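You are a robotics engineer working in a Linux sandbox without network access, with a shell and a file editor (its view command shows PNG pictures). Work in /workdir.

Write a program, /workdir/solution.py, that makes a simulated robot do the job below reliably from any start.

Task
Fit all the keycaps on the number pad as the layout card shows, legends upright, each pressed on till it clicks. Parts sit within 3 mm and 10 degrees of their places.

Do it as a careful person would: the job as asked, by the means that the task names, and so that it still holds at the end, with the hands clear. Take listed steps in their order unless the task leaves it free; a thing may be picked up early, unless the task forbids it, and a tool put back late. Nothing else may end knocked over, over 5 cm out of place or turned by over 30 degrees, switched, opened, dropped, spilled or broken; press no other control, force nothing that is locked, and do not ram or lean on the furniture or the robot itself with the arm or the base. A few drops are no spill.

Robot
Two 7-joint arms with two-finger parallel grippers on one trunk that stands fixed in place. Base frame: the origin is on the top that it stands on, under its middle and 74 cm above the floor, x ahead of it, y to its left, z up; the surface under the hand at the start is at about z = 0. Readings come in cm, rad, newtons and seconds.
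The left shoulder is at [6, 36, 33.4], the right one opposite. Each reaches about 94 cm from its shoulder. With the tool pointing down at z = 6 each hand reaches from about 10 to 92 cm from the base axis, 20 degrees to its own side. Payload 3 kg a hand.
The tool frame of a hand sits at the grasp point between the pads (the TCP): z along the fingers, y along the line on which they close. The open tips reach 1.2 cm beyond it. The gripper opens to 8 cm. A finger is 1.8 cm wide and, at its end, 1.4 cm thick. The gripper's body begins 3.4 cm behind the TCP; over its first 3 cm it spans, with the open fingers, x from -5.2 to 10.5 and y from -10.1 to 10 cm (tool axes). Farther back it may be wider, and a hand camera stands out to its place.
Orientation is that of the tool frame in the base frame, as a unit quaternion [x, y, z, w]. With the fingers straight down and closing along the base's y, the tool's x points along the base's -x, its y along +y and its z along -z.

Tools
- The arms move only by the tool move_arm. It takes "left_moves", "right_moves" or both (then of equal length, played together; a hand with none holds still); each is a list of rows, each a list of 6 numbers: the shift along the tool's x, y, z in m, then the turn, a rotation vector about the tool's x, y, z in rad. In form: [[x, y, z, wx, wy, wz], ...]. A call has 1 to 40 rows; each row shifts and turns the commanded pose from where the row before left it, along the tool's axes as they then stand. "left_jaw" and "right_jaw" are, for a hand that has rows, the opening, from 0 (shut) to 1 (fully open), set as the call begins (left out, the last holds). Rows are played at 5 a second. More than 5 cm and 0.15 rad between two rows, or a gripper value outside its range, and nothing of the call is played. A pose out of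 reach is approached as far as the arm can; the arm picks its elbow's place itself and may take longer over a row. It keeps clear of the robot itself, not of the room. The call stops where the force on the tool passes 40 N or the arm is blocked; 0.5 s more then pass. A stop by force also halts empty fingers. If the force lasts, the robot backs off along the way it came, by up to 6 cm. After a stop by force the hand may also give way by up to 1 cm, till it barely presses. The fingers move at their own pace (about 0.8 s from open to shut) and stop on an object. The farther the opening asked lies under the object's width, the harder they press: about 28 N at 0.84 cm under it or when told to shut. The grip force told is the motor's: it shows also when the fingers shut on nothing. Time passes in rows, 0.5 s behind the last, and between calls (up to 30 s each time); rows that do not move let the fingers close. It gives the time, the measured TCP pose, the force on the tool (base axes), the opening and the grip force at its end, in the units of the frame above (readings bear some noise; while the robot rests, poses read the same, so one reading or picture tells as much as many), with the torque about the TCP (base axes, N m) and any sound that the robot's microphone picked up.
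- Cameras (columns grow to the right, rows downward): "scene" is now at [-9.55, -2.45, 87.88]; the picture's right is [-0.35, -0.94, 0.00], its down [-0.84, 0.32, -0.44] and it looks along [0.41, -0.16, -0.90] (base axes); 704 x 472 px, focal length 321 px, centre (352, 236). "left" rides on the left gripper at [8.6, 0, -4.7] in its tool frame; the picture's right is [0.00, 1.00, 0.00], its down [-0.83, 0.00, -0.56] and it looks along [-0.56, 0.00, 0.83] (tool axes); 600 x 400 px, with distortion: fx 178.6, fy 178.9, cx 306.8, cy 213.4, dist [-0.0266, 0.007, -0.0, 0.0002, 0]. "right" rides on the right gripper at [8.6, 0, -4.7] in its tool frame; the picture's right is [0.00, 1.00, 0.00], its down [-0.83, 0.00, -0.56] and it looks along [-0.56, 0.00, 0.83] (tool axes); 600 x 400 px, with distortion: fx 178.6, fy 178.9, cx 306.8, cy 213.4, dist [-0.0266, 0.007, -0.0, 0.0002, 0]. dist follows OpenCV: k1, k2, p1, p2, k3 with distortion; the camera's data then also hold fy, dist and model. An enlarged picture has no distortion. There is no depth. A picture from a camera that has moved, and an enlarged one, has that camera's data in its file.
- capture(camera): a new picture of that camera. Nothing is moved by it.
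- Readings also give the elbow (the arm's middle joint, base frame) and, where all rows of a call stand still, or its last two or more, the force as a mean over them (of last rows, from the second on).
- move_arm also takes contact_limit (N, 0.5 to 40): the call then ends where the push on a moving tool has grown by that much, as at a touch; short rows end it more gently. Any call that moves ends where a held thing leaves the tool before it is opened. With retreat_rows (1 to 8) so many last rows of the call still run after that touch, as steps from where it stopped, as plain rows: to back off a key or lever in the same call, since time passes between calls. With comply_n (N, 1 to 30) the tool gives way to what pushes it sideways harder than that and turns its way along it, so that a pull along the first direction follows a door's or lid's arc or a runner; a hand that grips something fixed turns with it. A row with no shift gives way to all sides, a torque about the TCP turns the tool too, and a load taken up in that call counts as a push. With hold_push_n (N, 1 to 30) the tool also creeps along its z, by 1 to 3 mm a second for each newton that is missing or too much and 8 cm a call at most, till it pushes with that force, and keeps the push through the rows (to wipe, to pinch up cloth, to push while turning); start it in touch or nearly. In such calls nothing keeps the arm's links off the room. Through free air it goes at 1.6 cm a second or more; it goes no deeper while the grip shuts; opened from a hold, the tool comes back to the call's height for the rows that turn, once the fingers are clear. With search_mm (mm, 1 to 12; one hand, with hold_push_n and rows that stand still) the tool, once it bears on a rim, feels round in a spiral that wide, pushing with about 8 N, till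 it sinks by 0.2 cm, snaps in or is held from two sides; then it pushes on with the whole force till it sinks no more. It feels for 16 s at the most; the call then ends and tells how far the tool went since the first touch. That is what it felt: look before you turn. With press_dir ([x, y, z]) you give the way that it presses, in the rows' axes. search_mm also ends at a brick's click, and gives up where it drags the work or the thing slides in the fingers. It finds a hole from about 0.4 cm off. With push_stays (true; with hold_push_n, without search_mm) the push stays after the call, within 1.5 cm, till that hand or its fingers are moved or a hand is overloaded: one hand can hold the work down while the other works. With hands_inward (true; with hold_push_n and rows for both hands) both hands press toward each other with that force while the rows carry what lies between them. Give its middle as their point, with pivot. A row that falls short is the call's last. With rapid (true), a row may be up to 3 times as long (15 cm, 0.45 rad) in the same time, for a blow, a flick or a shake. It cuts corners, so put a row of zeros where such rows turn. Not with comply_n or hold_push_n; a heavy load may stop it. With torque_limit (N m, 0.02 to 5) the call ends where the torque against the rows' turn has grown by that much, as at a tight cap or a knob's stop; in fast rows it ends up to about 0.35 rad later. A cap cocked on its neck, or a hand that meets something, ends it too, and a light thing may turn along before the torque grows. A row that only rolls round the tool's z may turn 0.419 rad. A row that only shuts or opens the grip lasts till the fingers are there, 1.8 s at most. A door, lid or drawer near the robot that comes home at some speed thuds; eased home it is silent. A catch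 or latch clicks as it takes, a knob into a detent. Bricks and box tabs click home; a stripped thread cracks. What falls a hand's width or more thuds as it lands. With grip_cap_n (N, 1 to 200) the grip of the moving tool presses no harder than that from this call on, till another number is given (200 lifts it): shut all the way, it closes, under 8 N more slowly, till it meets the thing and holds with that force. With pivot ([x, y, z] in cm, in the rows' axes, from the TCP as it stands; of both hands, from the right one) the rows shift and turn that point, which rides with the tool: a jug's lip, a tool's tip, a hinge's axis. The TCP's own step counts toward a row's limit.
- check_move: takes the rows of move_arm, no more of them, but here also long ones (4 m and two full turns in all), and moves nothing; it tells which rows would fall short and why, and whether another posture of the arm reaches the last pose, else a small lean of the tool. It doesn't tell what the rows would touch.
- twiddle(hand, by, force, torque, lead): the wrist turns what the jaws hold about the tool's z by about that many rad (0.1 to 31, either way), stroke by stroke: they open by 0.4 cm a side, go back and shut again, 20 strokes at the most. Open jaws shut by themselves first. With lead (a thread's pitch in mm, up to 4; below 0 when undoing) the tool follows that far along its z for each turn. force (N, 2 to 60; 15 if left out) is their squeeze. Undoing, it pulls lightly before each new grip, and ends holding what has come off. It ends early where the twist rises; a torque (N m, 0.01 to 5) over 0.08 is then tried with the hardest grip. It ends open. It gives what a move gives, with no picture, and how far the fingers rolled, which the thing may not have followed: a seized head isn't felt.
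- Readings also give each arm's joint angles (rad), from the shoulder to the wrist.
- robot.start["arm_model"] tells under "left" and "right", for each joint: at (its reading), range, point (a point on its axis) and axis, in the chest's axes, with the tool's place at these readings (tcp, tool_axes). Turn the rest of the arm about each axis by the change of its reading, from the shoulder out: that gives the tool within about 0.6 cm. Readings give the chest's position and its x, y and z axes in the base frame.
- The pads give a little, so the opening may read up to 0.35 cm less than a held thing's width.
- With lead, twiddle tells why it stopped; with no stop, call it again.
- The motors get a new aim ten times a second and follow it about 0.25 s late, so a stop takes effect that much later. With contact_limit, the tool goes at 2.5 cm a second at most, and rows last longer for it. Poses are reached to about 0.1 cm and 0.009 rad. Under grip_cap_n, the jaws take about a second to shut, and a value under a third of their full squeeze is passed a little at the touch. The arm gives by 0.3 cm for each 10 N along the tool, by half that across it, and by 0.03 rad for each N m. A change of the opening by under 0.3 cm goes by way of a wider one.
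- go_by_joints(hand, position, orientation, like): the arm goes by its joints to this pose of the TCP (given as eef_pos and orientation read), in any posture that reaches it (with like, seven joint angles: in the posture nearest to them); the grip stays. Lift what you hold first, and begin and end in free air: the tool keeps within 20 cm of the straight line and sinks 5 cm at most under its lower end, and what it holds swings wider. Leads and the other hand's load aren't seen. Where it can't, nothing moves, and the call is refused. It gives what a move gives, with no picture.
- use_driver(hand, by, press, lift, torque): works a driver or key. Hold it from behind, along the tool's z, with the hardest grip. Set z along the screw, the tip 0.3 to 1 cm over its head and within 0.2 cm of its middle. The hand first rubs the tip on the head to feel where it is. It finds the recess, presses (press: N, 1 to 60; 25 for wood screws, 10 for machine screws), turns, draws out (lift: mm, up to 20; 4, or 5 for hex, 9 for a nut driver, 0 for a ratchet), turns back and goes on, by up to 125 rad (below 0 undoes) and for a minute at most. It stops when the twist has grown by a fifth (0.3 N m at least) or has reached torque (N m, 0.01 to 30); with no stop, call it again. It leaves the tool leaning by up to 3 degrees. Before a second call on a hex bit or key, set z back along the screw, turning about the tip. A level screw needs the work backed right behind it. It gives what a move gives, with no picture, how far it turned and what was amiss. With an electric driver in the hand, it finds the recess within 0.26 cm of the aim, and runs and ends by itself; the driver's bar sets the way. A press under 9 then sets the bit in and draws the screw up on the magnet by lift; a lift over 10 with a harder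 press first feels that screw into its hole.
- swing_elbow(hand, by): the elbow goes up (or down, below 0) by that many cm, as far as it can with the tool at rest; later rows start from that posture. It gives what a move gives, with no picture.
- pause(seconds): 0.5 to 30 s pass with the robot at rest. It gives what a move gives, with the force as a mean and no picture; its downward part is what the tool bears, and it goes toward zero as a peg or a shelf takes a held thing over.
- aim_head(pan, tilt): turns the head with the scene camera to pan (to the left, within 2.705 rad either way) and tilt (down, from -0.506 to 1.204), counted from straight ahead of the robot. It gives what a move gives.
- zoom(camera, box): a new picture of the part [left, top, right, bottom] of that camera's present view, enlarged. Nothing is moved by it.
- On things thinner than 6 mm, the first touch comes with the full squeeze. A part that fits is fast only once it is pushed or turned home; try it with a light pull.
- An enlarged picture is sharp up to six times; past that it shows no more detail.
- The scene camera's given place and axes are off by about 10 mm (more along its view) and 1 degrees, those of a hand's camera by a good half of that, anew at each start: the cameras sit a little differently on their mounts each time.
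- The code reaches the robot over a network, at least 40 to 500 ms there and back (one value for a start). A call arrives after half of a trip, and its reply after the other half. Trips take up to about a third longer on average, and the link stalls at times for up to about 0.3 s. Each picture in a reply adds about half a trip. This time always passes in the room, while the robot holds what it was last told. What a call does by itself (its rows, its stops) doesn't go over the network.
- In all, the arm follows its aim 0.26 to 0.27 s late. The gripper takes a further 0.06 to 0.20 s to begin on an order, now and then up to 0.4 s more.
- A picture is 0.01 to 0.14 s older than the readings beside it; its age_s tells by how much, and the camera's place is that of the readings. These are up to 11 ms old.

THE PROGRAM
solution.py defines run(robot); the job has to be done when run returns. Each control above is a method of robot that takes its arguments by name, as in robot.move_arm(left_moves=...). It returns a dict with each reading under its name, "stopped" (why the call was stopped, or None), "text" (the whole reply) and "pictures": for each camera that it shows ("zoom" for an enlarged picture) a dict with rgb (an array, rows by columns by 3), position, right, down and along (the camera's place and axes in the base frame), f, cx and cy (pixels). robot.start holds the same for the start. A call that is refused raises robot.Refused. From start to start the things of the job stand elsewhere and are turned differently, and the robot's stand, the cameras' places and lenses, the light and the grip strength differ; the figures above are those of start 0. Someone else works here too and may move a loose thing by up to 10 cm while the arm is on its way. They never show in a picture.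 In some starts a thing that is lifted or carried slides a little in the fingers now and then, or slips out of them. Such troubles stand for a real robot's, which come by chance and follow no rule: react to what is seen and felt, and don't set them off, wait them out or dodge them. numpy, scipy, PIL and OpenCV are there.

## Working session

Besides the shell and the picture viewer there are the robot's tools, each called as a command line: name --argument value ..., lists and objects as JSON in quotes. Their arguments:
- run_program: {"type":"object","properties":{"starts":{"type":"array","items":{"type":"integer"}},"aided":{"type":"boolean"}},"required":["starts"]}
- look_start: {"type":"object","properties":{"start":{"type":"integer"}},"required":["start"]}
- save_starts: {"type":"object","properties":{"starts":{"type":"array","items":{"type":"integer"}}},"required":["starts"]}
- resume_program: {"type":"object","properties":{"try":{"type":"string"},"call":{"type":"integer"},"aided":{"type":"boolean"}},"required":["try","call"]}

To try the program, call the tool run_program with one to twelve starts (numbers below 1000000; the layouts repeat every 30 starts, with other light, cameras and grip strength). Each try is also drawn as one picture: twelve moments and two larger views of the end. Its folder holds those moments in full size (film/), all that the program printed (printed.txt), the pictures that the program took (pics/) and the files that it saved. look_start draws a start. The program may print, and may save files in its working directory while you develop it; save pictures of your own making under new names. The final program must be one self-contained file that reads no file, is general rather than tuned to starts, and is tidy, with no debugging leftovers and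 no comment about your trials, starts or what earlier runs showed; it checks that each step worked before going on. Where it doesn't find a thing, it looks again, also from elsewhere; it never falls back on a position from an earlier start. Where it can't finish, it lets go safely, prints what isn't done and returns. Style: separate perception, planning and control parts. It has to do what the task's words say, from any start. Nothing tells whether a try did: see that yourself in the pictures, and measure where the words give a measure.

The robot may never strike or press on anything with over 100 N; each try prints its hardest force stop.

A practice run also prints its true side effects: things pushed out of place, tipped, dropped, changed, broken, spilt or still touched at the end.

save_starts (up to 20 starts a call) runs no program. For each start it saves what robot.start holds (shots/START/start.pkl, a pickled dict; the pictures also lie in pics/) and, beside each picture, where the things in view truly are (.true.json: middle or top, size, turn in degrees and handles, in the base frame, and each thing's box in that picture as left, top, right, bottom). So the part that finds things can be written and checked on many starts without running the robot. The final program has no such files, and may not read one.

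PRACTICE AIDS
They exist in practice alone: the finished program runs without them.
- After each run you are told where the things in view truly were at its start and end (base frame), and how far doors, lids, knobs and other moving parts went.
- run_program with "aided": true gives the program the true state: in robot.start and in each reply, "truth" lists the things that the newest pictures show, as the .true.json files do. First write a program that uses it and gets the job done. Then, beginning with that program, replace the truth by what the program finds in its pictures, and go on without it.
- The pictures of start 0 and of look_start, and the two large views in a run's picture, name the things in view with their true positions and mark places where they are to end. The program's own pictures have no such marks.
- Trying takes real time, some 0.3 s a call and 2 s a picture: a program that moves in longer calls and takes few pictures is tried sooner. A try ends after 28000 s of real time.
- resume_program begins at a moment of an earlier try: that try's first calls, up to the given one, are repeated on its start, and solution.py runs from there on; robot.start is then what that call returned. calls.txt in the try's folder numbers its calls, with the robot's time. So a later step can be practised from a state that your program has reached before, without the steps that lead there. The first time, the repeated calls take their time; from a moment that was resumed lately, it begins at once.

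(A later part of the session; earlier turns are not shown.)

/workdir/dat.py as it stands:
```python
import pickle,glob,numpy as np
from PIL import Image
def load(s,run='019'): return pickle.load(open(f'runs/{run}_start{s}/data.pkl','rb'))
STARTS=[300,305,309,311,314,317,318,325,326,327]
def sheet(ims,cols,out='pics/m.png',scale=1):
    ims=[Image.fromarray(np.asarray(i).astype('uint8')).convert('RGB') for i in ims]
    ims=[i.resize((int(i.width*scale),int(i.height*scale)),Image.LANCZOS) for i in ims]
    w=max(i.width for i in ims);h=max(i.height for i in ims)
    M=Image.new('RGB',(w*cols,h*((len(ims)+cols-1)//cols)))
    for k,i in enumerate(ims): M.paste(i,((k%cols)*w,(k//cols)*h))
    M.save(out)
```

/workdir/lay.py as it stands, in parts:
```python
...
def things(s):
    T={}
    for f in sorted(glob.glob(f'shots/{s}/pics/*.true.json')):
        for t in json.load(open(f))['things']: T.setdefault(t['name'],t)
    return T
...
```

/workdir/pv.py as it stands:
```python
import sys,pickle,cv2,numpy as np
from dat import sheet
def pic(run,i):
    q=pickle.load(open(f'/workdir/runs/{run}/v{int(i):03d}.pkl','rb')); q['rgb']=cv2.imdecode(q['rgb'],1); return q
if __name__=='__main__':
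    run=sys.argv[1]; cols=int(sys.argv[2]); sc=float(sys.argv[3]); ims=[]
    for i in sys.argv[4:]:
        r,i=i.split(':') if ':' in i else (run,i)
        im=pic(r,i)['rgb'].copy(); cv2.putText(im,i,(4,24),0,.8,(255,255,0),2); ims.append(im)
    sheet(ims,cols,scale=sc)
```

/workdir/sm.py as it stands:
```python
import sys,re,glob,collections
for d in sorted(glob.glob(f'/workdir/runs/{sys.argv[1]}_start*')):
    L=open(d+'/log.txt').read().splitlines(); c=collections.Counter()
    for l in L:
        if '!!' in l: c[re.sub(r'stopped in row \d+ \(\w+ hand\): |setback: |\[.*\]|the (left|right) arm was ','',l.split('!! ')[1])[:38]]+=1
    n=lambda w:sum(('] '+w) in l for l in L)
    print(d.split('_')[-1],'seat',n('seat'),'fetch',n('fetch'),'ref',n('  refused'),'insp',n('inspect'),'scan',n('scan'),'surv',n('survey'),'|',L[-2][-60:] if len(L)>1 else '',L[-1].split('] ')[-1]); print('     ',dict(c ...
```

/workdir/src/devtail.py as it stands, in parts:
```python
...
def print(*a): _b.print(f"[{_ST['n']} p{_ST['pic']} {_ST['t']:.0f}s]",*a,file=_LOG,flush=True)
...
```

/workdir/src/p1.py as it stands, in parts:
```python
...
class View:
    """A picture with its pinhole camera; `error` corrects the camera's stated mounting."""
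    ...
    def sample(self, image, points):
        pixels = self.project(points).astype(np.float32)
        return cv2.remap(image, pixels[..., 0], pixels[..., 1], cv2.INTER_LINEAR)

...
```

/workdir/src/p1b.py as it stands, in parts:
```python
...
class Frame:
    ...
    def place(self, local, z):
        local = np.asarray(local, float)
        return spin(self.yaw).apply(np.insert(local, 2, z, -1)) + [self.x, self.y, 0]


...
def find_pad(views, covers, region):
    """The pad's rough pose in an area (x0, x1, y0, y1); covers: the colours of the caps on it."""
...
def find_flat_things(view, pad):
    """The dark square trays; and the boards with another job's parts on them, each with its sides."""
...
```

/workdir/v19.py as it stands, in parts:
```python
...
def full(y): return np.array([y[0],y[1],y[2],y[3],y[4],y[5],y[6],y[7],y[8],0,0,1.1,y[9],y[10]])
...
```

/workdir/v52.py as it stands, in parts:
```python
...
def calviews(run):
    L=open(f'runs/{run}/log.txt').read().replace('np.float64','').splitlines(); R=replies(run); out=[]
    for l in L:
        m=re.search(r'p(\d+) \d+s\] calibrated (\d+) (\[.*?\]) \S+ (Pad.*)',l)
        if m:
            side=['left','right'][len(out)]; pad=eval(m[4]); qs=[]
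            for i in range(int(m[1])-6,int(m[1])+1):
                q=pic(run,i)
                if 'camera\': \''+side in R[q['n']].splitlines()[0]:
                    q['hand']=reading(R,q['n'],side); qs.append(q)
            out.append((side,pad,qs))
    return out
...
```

run_program --starts '[5030,5023,5100,5101,5102,5104,5106,5107,5110,5111,5113,5114]' --aided true

```text
start 5030: the program ran to its end; ended at 1110 s after 708 calls; force stops 0; side effects: none; picture: runs/050_start5030/film.png
truly, at the start (base frame, cm): number pad middle [27.8, 3.5, 1.1], turned -90.0 degrees; star keycap middle [17.2, -14.8, 0.6], turned 169.0 degrees; seven keycap middle [37.5, -19.8, 1.0], turned -169.0 degrees; eight keycap middle [23.2, -32.0, 0.6], turned 95.0 degrees; plus keycap middle [22.1, -21.8, 0.6], turned 173.0 degrees; one keycap middle [13.9, 10.5, 0.6], turned -19.0 degrees; two keycap middle [11.7, 4.0, 0.6], turned -98.0 degrees; three keycap middle [41.0, 5.5, 0.6], turned -98.0 degrees; enter keycap middle [42.0, -0.2, 0.6], turned 11.0 degrees; zero keycap middle [27.1, -15.6, 1.0], turned -82.0 degrees; dot keycap middle [42.2, 9.9, 0.6], turned 84.0 degrees; layout card middle [55.1, 5.3, 13.3], turned -92.0 degrees; cap tray middle [32.4, -15.3, 0.5], turned -86.0 degrees
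truly, at the end (base frame, cm): number pad middle [27.9, 3.6, 1.1], turned -90.0 degrees; num lock keycap middle [31.3, 6.5, 2.8], turned -93.0 degrees; slash keycap middle [31.3, 4.6, 2.8], turned -91.0 degrees; star keycap middle [31.3, 2.7, 2.8], turned -90.0 degrees; minus keycap middle [31.3, 0.8, 2.8], turned -90.0 degrees; seven keycap middle [29.4, 6.5, 2.8], turned -90.0 degrees; eight keycap middle [29.4, 4.6, 2.8], turned -90.0 degrees; nine keycap middle [29.4, 2.7, 2.8], turned -92.0 degrees; plus keycap middle [28.4, 0.8, 2.8], turned -90.0 degrees; four keycap middle [27.4, 6.5, 2.8], turned -90.0 degrees; five keycap middle [27.4, 4.6, 2.8], turned -89.0 degrees; six keycap middle [27.5, 2.7, 2.8], turned -91.0 degrees; one keycap middle [25.5, 6.5, 2.8], turned -92.0 degrees; two keycap middle [25.5, 4.6, 2.8], turned -89.0 degrees; three keycap middle [25.5, 2.7, 2.8], turned -89.0 degrees; enter keycap middle [24.6, 0.8, 2.8], turned -90.0 degrees
truly, parts that move: stem slides from 0 (shut) to 4 (open) mm: -0 at the start, -0 to 0.6 on the way, -0 at the end
1 events; [708 p102 1110s] All the caps are fitted.
[708 p102 1110s] real 952

start 5023: the program ran to its end; ended at 1078 s after 710 calls; force stops 0; side effects: none; picture: runs/050_start5023/film.png
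truly, at the start (base frame, cm): number pad middle [27.8, 13.5, 1.1], turned -90.0 degrees; num lock keycap middle [11.4, 24.4, 0.6], turned 36.0 degrees; slash keycap middle [17.8, 12.5, 0.6], turned 39.0 degrees; star keycap middle [14.9, 18.6, 0.6], turned -13.0 degrees; minus keycap middle [14.9, 2.7, 0.6], turned 178.0 degrees; seven keycap middle [35.5, -10.9, 1.0], turned -161.0 degrees; eight keycap middle [43.8, 9.8, 0.6], turned -112.0 degrees; nine keycap middle [32.4, 42.7, 0.6], turned 83.0 degrees; plus keycap middle [38.5, 18.1, 0.6], turned -90.0 degrees; four keycap middle [39.6, 11.7, 0.6], turned -168.0 degrees; five keycap middle [29.6, 29.2, 1.0], turned -123.0 degrees; six keycap middle [43.9, 36.4, 0.6], turned 101.0 degrees; one keycap middle [48.4, 40.4, 0.6], turned -169.0 degrees; two keycap middle [14.0, -12.4, 0.6], turned -7.0 degrees; three keycap middle [34.0, 35.4, 1.0], turned -143.0 degrees; enter keycap middle [43.0, 18.2, 0.6], turned 2.0 degrees
truly, at the end (base frame, cm): number pad middle [27.8, 13.4, 1.1], turned -90.0 degrees; num lock keycap middle [31.3, 16.3, 2.8], turned -91.0 degrees; slash keycap middle [31.2, 14.4, 2.8], turned -90.0 degrees; star keycap middle [31.2, 12.5, 2.8], turned -90.0 degrees; minus keycap middle [31.2, 10.6, 2.8], turned -90.0 degrees; seven keycap middle [29.4, 16.3, 2.8], turned -90.0 degrees; eight keycap middle [29.3, 14.4, 2.8], turned -90.0 degrees; nine keycap middle [29.3, 12.5, 2.8], turned -91.0 degrees; plus keycap middle [28.4, 10.6, 2.8], turned -90.0 degrees; four keycap middle [27.4, 16.3, 2.8], turned -90.0 degrees; five keycap middle [27.4, 14.4, 2.8], turned -91.0 degrees; six keycap middle [27.4, 12.5, 2.8], turned -92.0 degrees; one keycap middle [25.5, 16.3, 2.8],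 turned -89.0 degrees; two keycap middle [25.5, 14.4, 2.8], turned -91.0 degrees; three keycap middle [25.5, 12.5, 2.8], turned -90.0 degrees; enter keycap middle [24.5, 10.6, 2.8], turned -91.0 degrees
3 events; [710 p101 1078s] All the caps are fitted.
[710 p101 1078s] real 916

start 5100: the program ran to its end; ended at 1490 s after 871 calls; force stops 0; side effects: none; picture: runs/050_start5100/film.png
truly, at the start (base frame, cm): number pad middle [18.2, -5.4, 1.1], turned 97.0 degrees; num lock keycap middle [34.9, -8.4, 0.6], turned 173.0 degrees; slash keycap middle [41.2, -10.5, 0.6], turned 34.0 degrees; star keycap middle [33.6, -38.4, 0.6], turned -164.0 degrees; minus keycap middle [8.9, -18.8, 0.6], turned -54.0 degrees; seven keycap middle [33.7, -27.3, 1.0], turned -173.0 degrees; eight keycap middle [6.2, -6.5, 0.6], turned -139.0 degrees; nine keycap middle [24.9, 5.9, 1.0], turned -77.0 degrees; plus keycap middle [30.0, -17.0, 1.0], turned 32.0 degrees; four keycap middle [42.6, -17.9, 0.6], turned -168.0 degrees; five keycap middle [28.9, -7.1, 0.6], turned -94.0 degrees; six keycap middle [19.4, 3.5, 0.6], turned 23.0 degrees; one keycap middle [7.8, 6.3, 0.6], turned 149.0 degrees; two keycap middle [11.6, 5.6, 0.6], turned -12.0 degrees; three keycap middle [36.8, 11.3, 1.0], turned 23.0 degrees; enter keycap middle [50.7, 13.8, 0.6], turned -107.0 degrees
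truly, at the end (base frame, cm): number pad middle [18.2, -5.4, 1.1], turned 97.0 degrees; num lock keycap middle [15.2, -8.7, 2.8], turned 98.0 degrees; slash keycap middle [14.9, -6.8, 2.8], turned 97.0 degrees; star keycap middle [14.7, -4.9, 2.8], turned 98.0 degrees; minus keycap middle [14.4, -3.0, 2.8], turned 97.0 degrees; seven keycap middle [17.1, -8.4, 2.8], turned 97.0 degrees; eight keycap middle [16.8, -6.5, 2.8], turned 97.0 degrees; nine keycap middle [16.6, -4.6, 2.8], turned 96.0 degrees; plus keycap middle [17.3, -2.6, 2.8], turned 97.0 degrees; four keycap middle [18.9, -8.2, 2.8], turned 98.0 degrees; five keycap middle [18.7, -6.3, 2.8], turned 98.0 degrees; six keycap middle [18.5, -4.4, 2.8], turned 97.0 degrees; one keycap middle [20.8, -7.9, 2.8], turned 93.0 degrees; two keycap middle [20.6, -6.0, 2.8], turned 98.0 degrees; three keycap middle [20.3, -4.2, 2.8], turned 97.0 degrees; enter keycap middle [21.0, -2.1, 2.8], turned 94.0 degrees
5 events; [871 p129 1490s] All the caps are fitted.
[871 p129 1490s] real 1250

start 5101: the program ran to its end; ended at 1088 s after 611 calls; force stops 0; side effects: none; picture: runs/050_start5101/film.png
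truly, at the start (base frame, cm): number pad middle [27.8, 3.5, 1.1], turned -90.0 degrees; num lock keycap middle [16.2, 23.0, 0.6], turned -180.0 degrees; slash keycap middle [11.3, 6.8, 0.6], turned -29.0 degrees; star keycap middle [42.4, -7.9, 0.6], turned 83.0 degrees; minus keycap middle [38.9, -0.9, 0.6], turned 103.0 degrees; seven keycap middle [32.1, -19.5, 1.0], turned 179.0 degrees; eight keycap middle [43.0, 12.8, 0.6], turned 95.0 degrees; nine keycap middle [33.4, 12.6, 1.0], turned -59.0 degrees; plus keycap middle [32.6, -9.1, 1.0], turned -85.0 degrees; four keycap middle [35.0, -30.5, 0.6], turned -173.0 degrees; five keycap middle [15.6, 12.4, 0.6], turned -148.0 degrees; six keycap middle [38.3, 6.9, 0.6], turned -85.0 degrees; one keycap middle [7.6, 13.8, 0.6], turned -14.0 degrees; two keycap middle [14.8, -3.8, 0.6], turned -56.0 degrees; three keycap middle [43.9, 26.3, 0.6], turned 169.0 degrees; enter keycap middle [35.6, 17.1, 1.0], turned 110.0 degrees
truly, at the end (base frame, cm): number pad middle [27.8, 3.5, 1.1], turned -91.0 degrees; num lock keycap middle [31.3, 6.3, 2.8], turned -92.0 degrees; slash keycap middle [31.2, 4.4, 2.8], turned -93.0 degrees; star keycap middle [31.2, 2.5, 2.8], turned -92.0 degrees; minus keycap middle [31.2, 0.6, 2.8], turned -92.0 degrees; seven keycap middle [29.4, 6.3, 2.8], turned -92.0 degrees; eight keycap middle [29.3, 4.4, 2.8], turned -90.0 degrees; nine keycap middle [29.3, 2.5, 2.8], turned -89.0 degrees; plus keycap middle [28.3, 0.6, 2.8], turned -87.0 degrees; four keycap middle [27.5, 6.3, 2.8], turned -91.0 degrees; five keycap middle [27.4, 4.4, 2.8], turned -90.0 degrees; six keycap middle [27.4, 2.5, 2.8], turned -87.0 degrees; one keycap middle [25.5, 6.3, 2.8], turned -94.0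 degrees; two keycap middle [25.5, 4.4, 2.8], turned -90.0 degrees; three keycap middle [25.5, 2.5, 2.8], turned -91.0 degrees; enter keycap middle [24.5, 0.6, 2.8], turned -90.0 degrees
0 events; [611 p92 1088s] All the caps are fitted.
[611 p92 1088s] real 886

start 5102: the program ran to its end; ended at 970 s after 542 calls; force stops 0; side effects: none; picture: runs/050_start5102/film.png
truly, at the start (base frame, cm): number pad middle [27.8, 3.5, 1.1], turned -90.0 degrees; num lock keycap middle [32.6, 26.8, 1.0], turned -146.0 degrees; slash keycap middle [29.4, 12.1, 0.6], turned -71.0 degrees; star keycap middle [17.8, 5.5, 0.6], turned 116.0 degrees; minus keycap middle [44.2, -28.0, 0.6], turned 104.0 degrees; seven keycap middle [34.6, -18.4, 1.0], turned -173.0 degrees; eight keycap middle [11.6, 15.2, 0.6], turned -35.0 degrees; nine keycap middle [41.0, 9.2, 0.6], turned 139.0 degrees; plus keycap middle [29.5, -9.6, 1.0], turned -96.0 degrees; four keycap middle [41.8, -6.2, 0.6], turned 135.0 degrees; five keycap middle [24.7, 28.0, 1.0], turned 32.0 degrees; six keycap middle [18.0, 0.6, 0.6], turned 92.0 degrees; one keycap middle [44.3, 28.2, 0.6], turned 116.0 degrees; three keycap middle [40.6, -1.4, 0.6], turned -123.0 degrees; enter keycap middle [43.1, 3.6, 0.6], turned -40.0 degrees; zero keycap middle [24.5, -13.4, 1.0], turned -87.0 degrees
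truly, at the end (base frame, cm): number pad middle [27.8, 3.5, 1.1], turned -90.0 degrees; num lock keycap middle [31.2, 6.4, 2.8], turned -90.0 degrees; slash keycap middle [31.2, 4.4, 2.8], turned -90.0 degrees; star keycap middle [31.2, 2.5, 2.8], turned -91.0 degrees; minus keycap middle [31.2, 0.6, 2.8], turned -90.0 degrees; seven keycap middle [29.3, 6.3, 2.8], turned -90.0 degrees; eight keycap middle [29.3, 4.4, 2.8], turned -90.0 degrees; nine keycap middle [29.3, 2.5, 2.8], turned -90.0 degrees; plus keycap middle [28.4, 0.6, 2.8], turned -90.0 degrees; four keycap middle [27.4, 6.3, 2.8], turned -90.0 degrees; five keycap middle [27.4, 4.4, 2.8], turned -90.0 degrees; six keycap middle [27.4, 2.5, 2.8], turned -87.0 degrees; one keycap middle [25.5, 6.3, 2.8], turned -90.0 degrees; two keycap middle [25.5, 4.4, 2.8], turned -90.0 degrees; three keycap middle [25.5, 2.5, 2.8], turned -91.0 degrees; enter keycap middle [24.6, 0.6, 2.8], turned -91.0 degrees
0 events; [542 p81 969s] All the caps are fitted.
[542 p81 969s] real 759

start 5104: the program ran to its end; ended at 1232 s after 786 calls; force stops 0; side effects: none; picture: runs/050_start5104/film.png
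truly, at the start (base frame, cm): number pad middle [27.8, 3.5, 1.1], turned -90.0 degrees; slash keycap middle [16.7, 8.7, 0.6], turned -61.0 degrees; star keycap middle [8.6, -4.6, 0.6], turned -140.0 degrees; minus keycap middle [15.0, -25.3, 0.6], turned 14.0 degrees; seven keycap middle [34.6, -18.4, 1.0], turned -173.0 degrees; eight keycap middle [13.4, -13.8, 0.6], turned 106.0 degrees; plus keycap middle [40.6, -14.0, 0.6], turned 32.0 degrees; four keycap middle [30.8, -9.6, 1.0], turned -76.0 degrees; five keycap middle [9.3, 14.9, 0.6], turned -48.0 degrees; one keycap middle [25.7, 17.9, 1.0], turned -46.0 degrees; two keycap middle [15.9, 4.1, 0.6], turned 131.0 degrees; three keycap middle [10.2, 22.1, 0.6], turned -55.0 degrees; enter keycap middle [40.8, 27.9, 0.6], turned 135.0 degrees; zero keycap middle [24.5, -13.4, 1.0], turned -87.0 degrees; dot keycap middle [39.7, 5.0, 0.6], turned -90.0 degrees; layout card middle [55.3, 8.1, 13.3], turned -86.0 degrees
truly, at the end (base frame, cm): number pad middle [27.8, 3.6, 1.1], turned -90.0 degrees; num lock keycap middle [31.2, 6.4, 2.8], turned -91.0 degrees; slash keycap middle [31.2, 4.5, 2.8], turned -89.0 degrees; star keycap middle [31.2, 2.6, 2.8], turned -90.0 degrees; minus keycap middle [31.2, 0.7, 2.8], turned -92.0 degrees; seven keycap middle [29.3, 6.4, 2.8], turned -91.0 degrees; eight keycap middle [29.3, 4.5, 2.8], turned -90.0 degrees; nine keycap middle [29.3, 2.6, 2.8], turned -90.0 degrees; plus keycap middle [28.4, 0.7, 2.8], turned -90.0 degrees; four keycap middle [27.4, 6.4, 2.8], turned -90.0 degrees; five keycap middle [27.4, 4.5, 2.8], turned -90.0 degrees; six keycap middle [27.4, 2.6, 2.8], turned -87.0 degrees; one keycap middle [25.5, 6.4, 2.8], turned -90.0 degrees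; two keycap middle [25.5, 4.5, 2.8], turned -90.0 degrees; three keycap middle [25.5, 2.6, 2.8], turned -90.0 degrees; enter keycap middle [24.6, 0.7, 2.8], turned -90.0 degrees
2 events; [786 p115 1232s] All the caps are fitted.
[786 p115 1232s] real 1076

start 5106: the program ran to its end; ended at 1046 s after 705 calls; force stops 0; side effects: none; picture: runs/050_start5106/film.png
truly, at the start (base frame, cm): number pad middle [27.8, 13.5, 1.1], turned -90.0 degrees; num lock keycap middle [42.9, 12.7, 0.6], turned -111.0 degrees; slash keycap middle [10.4, 14.9, 0.6], turned 10.0 degrees; star keycap middle [37.5, 9.8, 0.6], turned -115.0 degrees; minus keycap middle [7.4, 8.2, 0.6], turned 91.0 degrees; seven keycap middle [34.6, -8.4, 1.0], turned -173.0 degrees; eight keycap middle [11.6, 0.9, 0.6], turned -155.0 degrees; nine keycap middle [38.5, 14.3, 0.6], turned -25.0 degrees; plus keycap middle [36.3, -15.5, 0.6], turned -98.0 degrees; four keycap middle [28.7, -10.6, 1.0], turned -25.0 degrees; five keycap middle [33.9, 36.9, 1.0], turned -73.0 degrees; six keycap middle [30.3, 42.5, 0.6], turned -149.0 degrees; one keycap middle [43.0, 22.2, 0.6], turned -146.0 degrees; two keycap middle [16.7, 4.2, 0.6], turned 163.0 degrees; three keycap middle [27.4, 30.7, 1.0], turned -178.0 degrees; enter keycap middle [29.8, 23.8, 1.0], turned -135.0 degrees
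truly, at the end (base frame, cm): number pad middle [27.8, 13.6, 1.1], turned -90.0 degrees; num lock keycap middle [31.2, 16.4, 2.8], turned -91.0 degrees; slash keycap middle [31.2, 14.5, 2.8], turned -90.0 degrees; star keycap middle [31.2, 12.6, 2.8], turned -90.0 degrees; minus keycap middle [31.2, 10.7, 2.8], turned -90.0 degrees; seven keycap middle [29.3, 16.4, 2.8], turned -90.0 degrees; eight keycap middle [29.3, 14.5, 2.8], turned -90.0 degrees; nine keycap middle [29.3, 12.6, 2.8], turned -93.0 degrees; plus keycap middle [28.4, 10.7, 2.8], turned -94.0 degrees; four keycap middle [27.4, 16.4, 2.8], turned -90.0 degrees; five keycap middle [27.4, 14.5, 2.8], turned -92.0 degrees; six keycap middle [27.4, 12.6, 2.8], turned -93.0 degrees; one keycap middle [25.5, 16.4, 2.8], turned -91.0 degrees; two keycap middle [25.5, 14.5, 2.8], turned -90.0 degrees; three keycap middle [25.5, 12.6, 2.8], turned -90.0 degrees; enter keycap middle [24.5, 10.7, 2.8], turned -90.0 degrees
1 events; [705 p101 1046s] All the caps are fitted.
[705 p101 1046s] real 894

start 5107: the program ran to its end; ended at 1138 s after 709 calls; force stops 0; side effects: none; picture: runs/050_start5107/film.png
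truly, at the start (base frame, cm): number pad middle [23.0, 2.9, 1.1], turned -95.0 degrees; slash keycap middle [35.7, 3.9, 0.6], turned -154.0 degrees; minus keycap middle [33.6, -0.4, 0.6], turned 158.0 degrees; seven keycap middle [34.6, -18.4, 1.0], turned -173.0 degrees; eight keycap middle [31.2, -6.8, 1.0], turned -141.0 degrees; nine keycap middle [36.5, 25.8, 1.0], turned 97.0 degrees; plus keycap middle [41.5, -17.6, 0.6], turned -177.0 degrees; four keycap middle [7.1, -9.0, 0.6], turned 9.0 degrees; five keycap middle [40.1, -0.5, 0.6], turned 80.0 degrees; one keycap middle [41.5, 22.9, 0.6], turned 83.0 degrees; two keycap middle [22.7, -32.1, 0.6], turned 161.0 degrees; enter keycap middle [44.7, 9.7, 0.6], turned 165.0 degrees; zero keycap middle [24.5, -13.4, 1.0], turned -87.0 degrees; layout card middle [59.1, -0.2, 13.3], turned -95.0 degrees; knurled knob middle [44.2, 39.0, 1.2], turned -90.0 degrees; thumb nut middle [39.0, 37.0, 1.0], turned -15.0 degrees
truly, at the end (base frame, cm): number pad middle [23.0, 2.9, 1.1], turned -95.0 degrees; num lock keycap middle [26.6, 5.4, 2.8], turned -95.0 degrees; slash keycap middle [26.5, 3.5, 2.8], turned -95.0 degrees; star keycap middle [26.3, 1.6, 2.8], turned -95.0 degrees; minus keycap middle [26.1, -0.3, 2.8], turned -95.0 degrees; seven keycap middle [24.8, 5.6, 2.8], turned -96.0 degrees; eight keycap middle [24.6, 3.7, 2.8], turned -95.0 degrees; nine keycap middle [24.4, 1.8, 2.8], turned -96.0 degrees; plus keycap middle [23.3, 0.0, 2.8], turned -95.0 degrees; four keycap middle [22.9, 5.8, 2.8], turned -95.0 degrees; five keycap middle [22.7, 3.9, 2.8], turned -96.0 degrees; six keycap middle [22.5, 2.0, 2.8], turned -95.0 degrees; one keycap middle [21.0, 5.9, 2.8], turned -95.0 degrees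; two keycap middle [20.8, 4.0, 2.8], turned -96.0 degrees; three keycap middle [20.6, 2.1, 2.8], turned -95.0 degrees; enter keycap middle [19.5, 0.3, 2.8], turned -95.0 degrees
truly, parts that move: stem slides from 0 (shut) to 4 (open) mm: -0 at the start, -0 to 2 on the way, -0 at the end
1 events; [709 p101 1138s] All the caps are fitted.
[709 p101 1138s] real 1013

start 5110: the program ran to its end; ended at 980 s after 637 calls; force stops 0; side effects: none; picture: runs/050_start5110/film.png
truly, at the start (base frame, cm): number pad middle [27.8, 3.5, 1.1], turned -90.0 degrees; num lock keycap middle [45.6, -15.6, 0.6], turned -43.0 degrees; eight keycap middle [7.3, -7.4, 0.6], turned 13.0 degrees; nine keycap middle [13.9, 16.0, 0.6], turned -144.0 degrees; plus keycap middle [42.8, 5.8, 0.6], turned 71.0 degrees; four keycap middle [31.5, -26.9, 0.6], turned 177.0 degrees; five keycap middle [42.6, -7.9, 0.6], turned -149.0 degrees; one keycap middle [14.4, -8.6, 0.6], turned 54.0 degrees; three keycap middle [43.6, 29.5, 0.6], turned -2.0 degrees; enter keycap middle [42.6, 12.3, 0.6], turned -7.0 degrees; zero keycap middle [24.5, -13.4, 1.0], turned -87.0 degrees; dot keycap middle [11.0, -1.9, 0.6], turned 15.0 degrees; layout card middle [59.2, -1.2, 13.3], turned -88.0 degrees; knurled knob middle [44.2, 39.0, 1.2], turned -90.0 degrees; cap tray middle [32.8, 20.9, 0.5], turned -92.0 degrees; thumb nut middle [39.0, 37.0, 1.0], turned -15.0 degrees
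truly, at the end (base frame, cm): number pad middle [27.8, 3.5, 1.1], turned -90.0 degrees; num lock keycap middle [31.2, 6.4, 2.8], turned -91.0 degrees; slash keycap middle [31.2, 4.5, 2.8], turned -90.0 degrees; star keycap middle [31.2, 2.6, 2.8], turned -90.0 degrees; minus keycap middle [31.2, 0.7, 2.8], turned -91.0 degrees; seven keycap middle [29.3, 6.4, 2.8], turned -89.0 degrees; eight keycap middle [29.3, 4.5, 2.8], turned -90.0 degrees; nine keycap middle [29.3, 2.6, 2.8], turned -90.0 degrees; plus keycap middle [28.4, 0.7, 2.8], turned -90.0 degrees; four keycap middle [27.4, 6.4, 2.8], turned -90.0 degrees; five keycap middle [27.4, 4.5, 2.8], turned -90.0 degrees; six keycap middle [27.4, 2.6, 2.8], turned -90.0 degrees; one keycap middle [25.5, 6.4, 2.8], turned -89.0 degrees; two keycap middle [25.5, 4.5, 2.8], turned -91.0 degrees; three keycap middle [25.5, 2.5, 2.8], turned -92.0 degrees; enter keycap middle [24.6, 0.6, 2.8], turned -91.0 degrees
truly, parts that move: stem slides from 0 (shut) to 4 (open) mm: -0 at the start, -0 to 2.2 on the way, -0 at the end
0 events; [637 p93 980s] All the caps are fitted.
[637 p93 980s] real 852

start 5111: the program ran to its end; ended at 2997 s after 1694 calls; force stops 0; side effects: none; picture: runs/050_start5111/film.png
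truly, at the start (base frame, cm): number pad middle [27.8, 8.5, 1.1], turned -90.0 degrees; num lock keycap middle [40.6, 31.2, 0.6], turned -3.0 degrees; slash keycap middle [14.2, 14.2, 0.6], turned 76.0 degrees; star keycap middle [42.3, -4.3, 0.6], turned -6.0 degrees; minus keycap middle [26.5, -24.3, 0.6], turned 106.0 degrees; seven keycap middle [34.6, -13.4, 1.0], turned -173.0 degrees; eight keycap middle [12.4, 7.1, 0.6], turned -39.0 degrees; nine keycap middle [47.2, 31.1, 0.6], turned 14.0 degrees; plus keycap middle [41.3, 3.7, 0.6], turned -58.0 degrees; four keycap middle [30.1, -14.1, 1.0], turned 20.0 degrees; five keycap middle [32.1, 19.8, 1.0], turned 24.0 degrees; six keycap middle [21.2, 35.6, 0.6], turned 12.0 degrees; one keycap middle [16.8, 7.2, 0.6], turned -19.0 degrees; two keycap middle [36.4, 11.7, 0.6], turned 68.0 degrees; enter keycap middle [26.7, 31.7, 1.0], turned -48.0 degrees; zero keycap middle [24.5, -8.4, 1.0], turned -87.0 degrees
truly, at the end (base frame, cm): number pad middle [27.8, 8.5, 1.1], turned -90.0 degrees; num lock keycap middle [31.2, 11.3, 2.8], turned -90.0 degrees; slash keycap middle [31.2, 9.4, 2.8], turned -91.0 degrees; star keycap middle [31.2, 7.5, 2.8], turned -90.0 degrees; minus keycap middle [31.2, 5.6, 2.8], turned -90.0 degrees; seven keycap middle [29.3, 11.3, 2.8], turned -89.0 degrees; eight keycap middle [29.3, 9.4, 2.8], turned -90.0 degrees; nine keycap middle [29.3, 7.5, 2.8], turned -90.0 degrees; plus keycap middle [28.4, 5.6, 2.8], turned -91.0 degrees; four keycap middle [27.4, 11.3, 2.8], turned -90.0 degrees; five keycap middle [27.4, 9.4, 2.8], turned -90.0 degrees; six keycap middle [21.2, 35.6, 0.6], turned 12.0 degrees; one keycap middle [25.5, 11.3, 2.8], turned -89.0 degrees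; two keycap middle [25.5, 9.4, 2.8], turned -89.0 degrees; three keycap middle [25.5, 7.5, 2.8], turned -90.0 degrees; enter keycap middle [24.5, 5.6, 2.8], turned -89.0 degrees
50 events; [1694 p357 2997s] Not done: the caps in row 3, column 3
[1694 p357 2997s] real 2389

start 5113: the program ran to its end; ended at 1140 s after 666 calls; force stops 0; side effects: none; picture: runs/050_start5113/film.png
truly, at the start (base frame, cm): number pad middle [27.8, 13.5, 1.1], turned -90.0 degrees; num lock keycap middle [11.4, 24.4, 0.6], turned 36.0 degrees; slash keycap middle [17.8, 12.5, 0.6], turned 39.0 degrees; star keycap middle [14.9, 18.6, 0.6], turned -13.0 degrees; minus keycap middle [14.9, 2.7, 0.6], turned 178.0 degrees; seven keycap middle [35.5, -10.9, 1.0], turned -161.0 degrees; eight keycap middle [43.8, 9.8, 0.6], turned -112.0 degrees; nine keycap middle [32.4, 42.7, 0.6], turned 83.0 degrees; plus keycap middle [38.5, 18.1, 0.6], turned -90.0 degrees; four keycap middle [39.6, 11.7, 0.6], turned -168.0 degrees; five keycap middle [29.6, 29.2, 1.0], turned -123.0 degrees; six keycap middle [43.9, 36.4, 0.6], turned 101.0 degrees; one keycap middle [48.4, 40.4, 0.6], turned -169.0 degrees; two keycap middle [14.0, -12.4, 0.6], turned -7.0 degrees; three keycap middle [34.0, 35.4, 1.0], turned -143.0 degrees; enter keycap middle [43.0, 18.2, 0.6], turned 2.0 degrees
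truly, at the end (base frame, cm): number pad middle [27.8, 13.5, 1.1], turned -90.0 degrees; num lock keycap middle [31.2, 16.4, 2.8], turned -90.0 degrees; slash keycap middle [31.2, 14.5, 2.8], turned -89.0 degrees; star keycap middle [31.2, 12.6, 2.8], turned -93.0 degrees; minus keycap middle [31.2, 10.7, 2.8], turned -90.0 degrees; seven keycap middle [29.3, 16.4, 2.8], turned -90.0 degrees; eight keycap middle [29.3, 14.5, 2.8], turned -90.0 degrees; nine keycap middle [29.3, 12.6, 2.8], turned -88.0 degrees; plus keycap middle [28.4, 10.7, 2.8], turned -89.0 degrees; four keycap middle [27.4, 16.4, 2.8], turned -91.0 degrees; five keycap middle [27.4, 14.5, 2.8], turned -91.0 degrees; six keycap middle [27.4, 12.6, 2.8], turned -92.0 degrees; one keycap middle [25.5, 16.4, 2.8], turned -91.0 degrees; two keycap middle [25.5, 14.5, 2.8], turned -91.0 degrees; three keycap middle [25.5, 12.6, 2.8], turned -90.0 degrees; enter keycap middle [24.6, 10.7, 2.8], turned -90.0 degrees
0 events; [666 p96 1140s] All the caps are fitted.
[666 p96 1140s] real 924

start 5114: the program ran to its end; ended at 1356 s after 669 calls; force stops 0; side effects: none; picture: runs/050_start5114/film.png
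truly, at the start (base frame, cm): number pad middle [27.8, 8.5, 1.1], turned -90.0 degrees; star keycap middle [16.7, -10.6, 0.6], turned -21.0 degrees; minus keycap middle [12.5, 2.3, 0.6], turned -154.0 degrees; eight keycap middle [4.2, 22.0, 0.6], turned 78.0 degrees; nine keycap middle [45.6, 34.1, 0.6], turned 55.0 degrees; plus keycap middle [13.9, -2.5, 0.6], turned 30.0 degrees; six keycap middle [40.3, 7.6, 0.6], turned 28.0 degrees; two keycap middle [38.0, 12.9, 0.6], turned -27.0 degrees; enter keycap middle [34.6, 30.2, 1.0], turned -172.0 degrees; zero keycap middle [24.5, -8.4, 1.0], turned -87.0 degrees; knurled knob middle [44.2, 44.0, 1.2], turned -90.0 degrees; leaflet middle [63.2, 61.0, 13.3], turned -90.0 degrees; plug-in controller middle [44.2, 51.5, 1.0], turned -12.0 degrees; thumb nut middle [39.0, 42.0, 1.0], turned -15.0 degrees; parts tray middle [41.8, 48.0, 0.5], turned -90.0 degrees; thumb nut middle [39.0, 46.0, 1.0], turned -40.0 degrees
truly, at the end (base frame, cm): number pad middle [27.8, 8.5, 1.1], turned -90.0 degrees; num lock keycap middle [31.2, 11.3, 2.8], turned -90.0 degrees; slash keycap middle [31.2, 9.4, 2.8], turned -90.0 degrees; star keycap middle [31.2, 7.5, 2.8], turned -91.0 degrees; minus keycap middle [31.2, 5.6, 2.8], turned -91.0 degrees; seven keycap middle [29.3, 11.3, 2.8], turned -91.0 degrees; eight keycap middle [29.3, 9.4, 2.8], turned -94.0 degrees; nine keycap middle [29.3, 7.5, 2.8], turned -88.0 degrees; plus keycap middle [28.4, 5.6, 2.8], turned -90.0 degrees; four keycap middle [27.4, 11.3, 2.8], turned -90.0 degrees; five keycap middle [27.4, 9.4, 2.8], turned -92.0 degrees; six keycap middle [27.4, 7.5, 2.8], turned -92.0 degrees; one keycap middle [25.5, 11.3, 2.8], turned -90.0 degrees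; two keycap middle [25.5, 9.4, 2.8], turned -90.0 degrees; three keycap middle [25.5, 7.5, 2.8], turned -90.0 degrees; enter keycap middle [24.5, 5.6, 2.8], turned -90.0 degrees
truly, parts that move: red mailer left back ear turns from 90 (shut) to 0 (open) degrees: 0 at the start, 0 to 0 on the way, 0 at the end; stem slides from 0 (shut) to 4 (open) mm: -0 at the start, -0 to 1 on the way, -0 at the end
2 events; [669 p103 1355s] All the caps are fitted.
[669 p103 1355s] real 1094
```

```bash
cd /workdir; python3 sm.py 050 | grep -A1 "5111\|5100\|5023" | cut -c1-300; grep -n "six\|!!" runs/050_start5111/log.txt | cut -c1-170 | head -40; head -8 runs/050_start5111/log.txt | cut -c1-250
```

```text
start5023 seat 19 fetch 5 ref 0 insp 12 scan 1 surv 1 | [710 p101 1078s] All the caps are fitted. real 916
      {'the cap is not where it was seen': 1, 'STOP the held thing left the tool; the': 1, 'the held thing left the tool; the comm': 1}
--
start5100 seat 19 fetch 10 ref 0 insp 21 scan 3 surv 1 | [871 p129 1490s] All the caps are fitted. real 1250
      {'the cap is not where it was seen': 1, 'STOP the held thing left the tool; the': 2, 'the held thing left the tool; the comm': 2}
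--
start5111 seat 19 fetch 53 ref 2 insp 63 scan 1 surv 12 | [1694 p357 2997s] Not done: the caps in row 3, column 3 real 2389
      {'STOP the held thing left the tool; the': 1, 'the held thing left the tool; the comm': 1, 'a finger met something': 48}
28:[138 p36 225s] !! STOP stopped in row 13 (right hand): the held thing left the tool; the commanded pose is now th
29:[138 p36 225s] !! setback: the right arm was stopped in row 13 (right hand): the held thing left the tool; the commanded pose i
141:[488 p78 822s] inspect [21.2, 35.6, 0.8] ['six']
144:[499 p79 853s] fetch left six [21.2, 35.6, 0.6] 13 tilt 0 (300, 47, 2.38, -0.2, [-0.9, -2.36], 0, 'push')
147:[506 p80 866s] !! setback: a finger met something
149:[509 p80 873s] inspect [22.0, 36.4, 0.4] ['six']
151:[512 p81 876s] fetch left six [21.1, 35.6, 0.6] 13 tilt 0 (300, 51, 2.38, -0.15, [-0.9, -2.36], 0, 'push')
154:[520 p82 888s] !! setback: a finger met something
156:[523 p82 895s] inspect [22.0, 36.4, 0.4] ['six']
158:[526 p83 899s] fetch left six [21.1, 35.6, 0.6] 13 tilt 0 (300, 43, 2.38, -0.2, [-0.9, -2.36], 0, 'push')
161:[533 p84 909s] !! setback: a finger met something
163:[536 p84 916s] inspect [22.0, 36.4, 0.4] ['six']
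165:[539 p85 920s] fetch left six [21.1, 35.6, 0.6] 13 tilt 0 (300, 36, 2.38, -0.2, [-0.9, -2.36], 0, 'push')
168:[547 p86 931s] !! setback: a finger met something
170:[552 p86 941s] inspect [22.0, 36.4, 0.4] ['six']
172:[555 p87 945s] fetch left six [21.1, 35.6, 0.6] 13 tilt 0 (315, 47, 2.45, -0.2, [-0.9, -2.33], 0, 'push')
175:[561 p88 956s] !! setback: a finger met something
182:[589 p102 994s] inspect [21.2, 35.6, 0.8] ['six']
184:[592 p103 998s] fetch left six [21.1, 35.6, 0.6] 13 tilt 0 (315, 43, 2.45, -0.2, [-0.9, -2.33], 0, 'push')
187:[599 p104 1011s] !! setback: a finger met something
189:[602 p104 1018s] inspect [21.8, 36.6, 0.4] ['six']
191:[605 p105 1022s] fetch left six [21.1, 35.6, 0.6] 12 tilt 0 (315, 36, 2.45, -0.2, [-0.9, -2.33], 0, 'push')
194:[613 p106 1035s] !! setback: a finger met something
196:[617 p106 1049s] inspect [21.8, 36.6, 0.4] ['six']
198:[620 p107 1053s] fetch left six [21.1, 35.6, 0.6] 13 tilt 0 (300, 55, 2.38, 0.25, [-0.9, -2.36], 0, 'push')
201:[626 p108 1064s] !! setback: a finger met something
203:[629 p108 1070s] inspect [22.0, 36.4, 0.8] ['six']
205:[632 p109 1074s] fetch left six [21.1, 35.6, 0.6] 13 tilt 0 (315, 51, 2.45, 0.25, [-0.9, -2.33], 0, 'push')
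208:[638 p110 1085s] !! setback: a finger met something
210:[641 p110 1092s] inspect [21.8, 36.6, 0.8] ['six']
213:[652 p111 1122s] fetch right six [21.1, 35.6, 0.6] 13 tilt 0 (315, 36, 2.45, -0.2, [-0.9, -2.33], 0, 'push')
216:[659 p112 1136s] !! setback: a finger met something
223:[687 p126 1176s] inspect [21.2, 35.6, 0.8] ['six']
226:[698 p127 1207s] fetch right six [21.2, 35.6, 0.6] 13 tilt 0 (315, 32, 2.45, -0.2, [-0.9, -2.33], 0, 'push')
229:[705 p128 1220s] !! setback: a finger met something
231:[708 p128 1229s] inspect [21.8, 36.6, 0.4] ['six']
233:[711 p129 1233s] fetch right six [21.2, 35.6, 0.6] 12 tilt 0 (315, 41, 2.45, -0.2, [-0.9, -2.33], 0, 'push')
236:[717 p130 1246s] !! setback: a finger met something
238:[720 p130 1254s] inspect [21.8, 36.6, 0.4] ['six']
329:[954 p169 1682s] inspect [21.2, 35.6, 0.8] ['six']
[25 p15 22s] survey Pad(x=25.599999999999994, y=8.000000000000696, yaw=-90) 17 trays 2 boards 1 tents [[[47.4, -16.8], [43.1, 24.8]], [[52.0, 38.8], [51.6, 73.9]]] areas []
[25 p15 22s]   enter left
[49 p22 66s] calibrated 7 [-0.092, 0.125, 0.301, -0.0, -0.012, 0.003, -0.0, -0.011, -0.026, -0.065] 0.0077 Pad(x=27.436857682113825, y=8.478447175928853, yaw=-89.92492517061815)
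[49 p22 66s]   enter right
[78 p29 115s] calibrated 7 [0.179, 0.42, 1.012, -0.002, -0.003, 0.0, -0.0, 0.053, 0.091, 0.013] 0.0053 Pad(x=27.44292007337896, y=8.470836573629192, yaw=-90.02691564530889)
[78 p29 115s] seat right zero [24.7, -8.5, 0.8] -87 tilt 0 (180, 15, 1.4, 0.12, [-0.71, 0.0], 0, '')
[81 p30 122s]   sight [24.58, -8.46, 0.4] -86.6 None
[83 p30 126s]     lower 5 False pinch 0.98 F [-0.2, -1.1, 0.9] 
```

```bash
cd /workdir; sed -n '141,147p' runs/050_start5111/log.txt | cut -c1-170; grep -B1 "finger met" runs/050_start5111/log.txt | grep lower | cut -c1-100 | head -12; python3 - <<'E'
import lay
for k,t in lay.things(11).items():
    if 'keycap' not in k: print(k,t['centre'],t.get('size'),t['yaw'])
E
python3 pv.py 050_start5111 3 0.8 2 79 80
```

```text
[488 p78 822s] inspect [21.2, 35.6, 0.8] ['six']
[491 p79 826s]   still missing []
[491 p79 826s]   enter left
[499 p79 853s] fetch left six [21.2, 35.6, 0.6] 13 tilt 0 (300, 47, 2.38, -0.2, [-0.9, -2.36], 0, 'push')
[502 p80 860s]   sight [21.14, 35.61, 0.0] 12.2 ('err', [-0.06, 0.01, -0.03], 0.2, 'tilt', 0)
[505 p80 865s]     lower 5 True pinch 1.91 F [-0.7, 0.0, 1.8] 
[506 p80 866s] !! setback: a finger met something
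[505 p80 865s]     lower 5 True pinch 1.91 F [-0.7, 0.0, 1.8] 
[519 p82 887s]     lower 5 True pinch 1.47 F [1.8, -0.5, 0.3] 
[532 p84 908s]     lower 5 True pinch 1.61 F [0.6, -0.1, 0.4] 
[546 p86 930s]     lower 5 True pinch 1.67 F [1.1, -1.4, 1.5] 
[560 p88 955s]     lower 5 True pinch 1.05 F [-0.8, 0.4, 0.1] 
[598 p104 1010s]     lower 5 True pinch 0.81 F [0.1, -0.9, 0.6] 
[612 p106 1034s]     lower 5 True pinch 0.85 F [0.3, -0.6, -0.2] 
[625 p108 1063s]     lower 5 True pinch 1.63 F [-0.5, -1.1, 1.9] 
[637 p110 1084s]     lower 5 True pinch 1.09 F [-0.1, 0.3, 1.6] 
[658 p112 1135s]     lower 5 True pinch 0.79 F [0.7, -1.0, 1.9] 
[704 p128 1219s]     lower 5 True pinch 0.84 F [0.1, 0.8, 0.4] 
[716 p130 1244s]     lower 5 True pinch 0.8 F [-0.5, -0.6, 0.6] 
number pad [27.8, 8.5, 1.1] [9.0, 11.7, 2.2] -90.0
layout card [56.6, 6.1, 13.3] [42.0, 19.3, 26.5] -84.0
cap tray [29.8, 25.5, 0.5] [18.0, 18.0, 0.9] -90.0
knurled knob [44.2, 44.0, 1.2] [1.8, 1.8, 1.6] -90.0
```

View /workdir/pics/m.png

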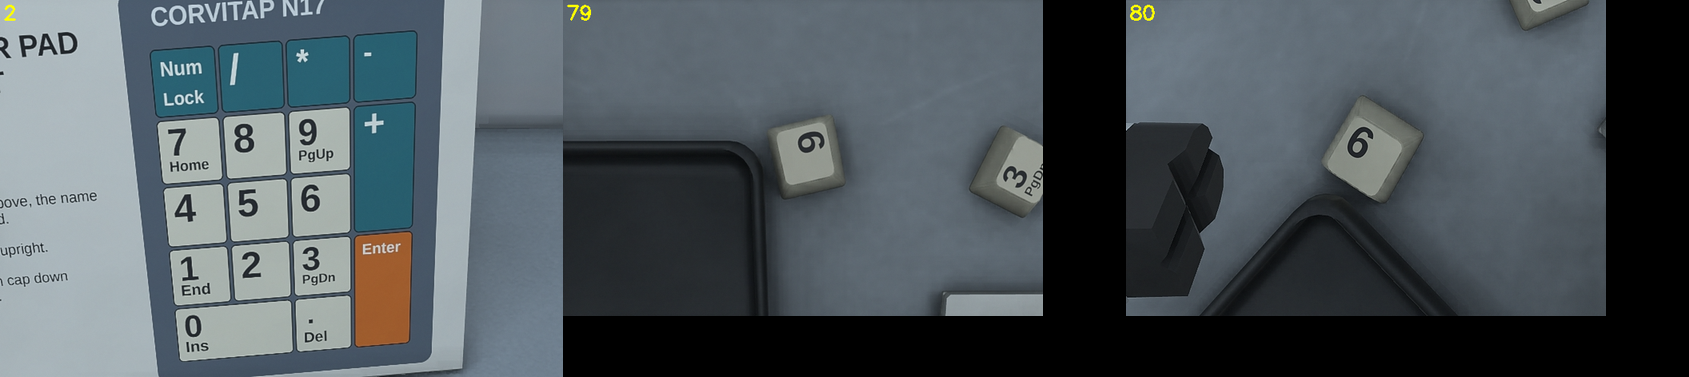

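```bash
cd /workdir; grep -A8 "fetch .* six" runs/046_start5021/log.txt | cut -c1-150 | head -24; grep "survey" runs/050_start5111/log.txt runs/046_start5021/log.txt| cut -c1-140; cat > v58.py <<'E'
from v52 import *
def show(run,i):
    q=pic(run,i); wide=View(q); tiles=[View(pic(run,j)) for j in range(i+1,i+13)]
    pad=find_pad(tiles,{},(5,48,-35,35)); trays,boards=find_flat_things(wide,pad)
    print(run,pad,trays,boards)
    xs,ys=np.arange(60,0,-0.1),np.arange(66,-50,-0.1); g=np.dstack([*np.meshgrid(xs,ys,indexing='ij'),np.full((len(xs),len(ys)),0.6)])
    im=wide.sample(wide.rgb,g).copy()
    for f,s in [(t,np.array([18,18])) for t in trays]+boards:
        P=f.place(np.array([[-1,-1],[1,-1],[1,1],[-1,1]])*s/2,0); cv2.polylines(im,[np.int32(np.c_[(66-P[:,1])*10,(60-P[:,0])*10])],True,(255,0,0))
    return im
if __name__=='__main__': sheet([show(r,3) for r in sys.argv[1:]],1,scale=.9)
E
python3 v58.py 050_start5111 046_start5021 | sed 's/np.float64//g' | cut -c1-600
```

```text
[520 p88 932s] fetch right six [21.1, 35.6, 0.6] 12 tilt 0 (135, -14, 2.45, -0.1, [0.71, 0.0], 0, '')
[523 p89 943s]   sight [21.2, 35.67, 0.0] 11.5 ('err', [0.1, 0.07, -0.03], -0.5, 'tilt', 0)
[525 p89 948s]     lower 5 False pinch 0.88 F [-0.3, 0.1, 0.1] 
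[527 p89 953s]   held [0.86, 0.0, 1.67] opening 2.14
[531 p89 962s]     lower 3 True pinch 0.87 F [0.2, 0.2, 0.4] 
[531 p89 962s]   release [16.03, 10.08, -0.01] tilt 0 off [-11.34, 2.53, -2.25] opening 2.14
[534 p89 967s]   enter right
[536 p89 973s] inspect [16.0, 10.1, 0.6] ['six']
[539 p90 977s]   still missing []
runs/050_start5111/log.txt:[25 p15 22s] survey Pad(x=25.599999999999994, y=8.000000000000696, yaw=-90) 17 trays 2 boards 1 tents [[[47.4, -1
runs/050_start5111/log.txt:[582 p101 974s] survey Pad(x=25.599999999999994, y=8.000000000000696, yaw=-90) 5 trays 2 boards 1 tents [[[47.4, 
runs/050_start5111/log.txt:[680 p125 1155s] survey Pad(x=25.599999999999994, y=8.000000000000696, yaw=-90) 5 trays 2 boards 1 tents [[[47.4,
runs/050_start5111/log.txt:[947 p168 1663s] survey Pad(x=25.599999999999994, y=8.000000000000696, yaw=-93) 1 trays 2 boards 1 tents [[[47.4,
runs/050_start5111/log.txt:[1038 p192 1812s] survey Pad(x=25.599999999999994, y=8.000000000000696, yaw=-93) 1 trays 2 boards 1 tents [[[47.4
runs/050_start5111/log.txt:[1135 p216 1989s] survey Pad(x=25.599999999999994, y=8.000000000000696, yaw=-93) 1 trays 2 boards 1 tents [[[47.4
runs/050_start5111/log.txt:[1199 p235 2105s] survey Pad(x=25.599999999999994, y=8.000000000000696, yaw=-93) 1 trays 2 boards 1 tents [[[47.4
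runs/050_start5111/log.txt:[1294 p259 2253s] survey Pad(x=25.599999999999994, y=8.000000000000696, yaw=-93) 1 trays 2 boards 1 tents [[[47.4
runs/050_start5111/log.txt:[1393 p283 2429s] survey Pad(x=25.599999999999994, y=8.000000000000696, yaw=-93) 1 trays 2 boards 1 tents [[[47.4
runs/050_start5111/log.txt:[1457 p302 2547s] survey Pad(x=25.599999999999994, y=8.000000000000696, yaw=-93) 1 trays 2 boards 1 tents [[[47.4
runs/050_start5111/log.txt:[1548 p326 2697s] survey Pad(x=25.599999999999994, y=8.000000000000696, yaw=-93) 1 trays 2 boards 1 tents [[[47.4
runs/050_start5111/log.txt:[1647 p350 2887s] survey Pad(x=25.599999999999994, y=8.000000000000696, yaw=-93) 1 trays 2 boards 1 tents [[[47.4
runs/046_start5021/log.txt:[25 p15 23s] survey Pad(x=25.999999999999993, y=8.2000000000007, yaw=-90) 17 trays 2 boards 2 tents [[[48.6, -16.
050_start5111 Pad(x=(25.599999999999994), y=(8.000000000000696), yaw=-90) [Frame(x=28.25, y=25.125, yaw=90.0), Frame(x=28.125, y=-9.0, yaw=90.0)] [(Frame(x=40.125, y=47.25, yaw=90.0), array([19.  , 13.25]))]
046_start5021 Pad(x=(25.999999999999993), y=(8.2000000000007), yaw=-90) [Frame(x=28.125, y=25.375, yaw=90.0), Frame(x=28.999998092651367, y=-8.875, yaw=90.0)] [(Frame(x=39.499996185302734, y=47.74999237060547, yaw=-0.0), array([12.99999809, 18.99999619])), (Frame(x=26.25, y=48.12499237060547, yaw=90.0), array([17.24999619,  6.99999905]))]
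```

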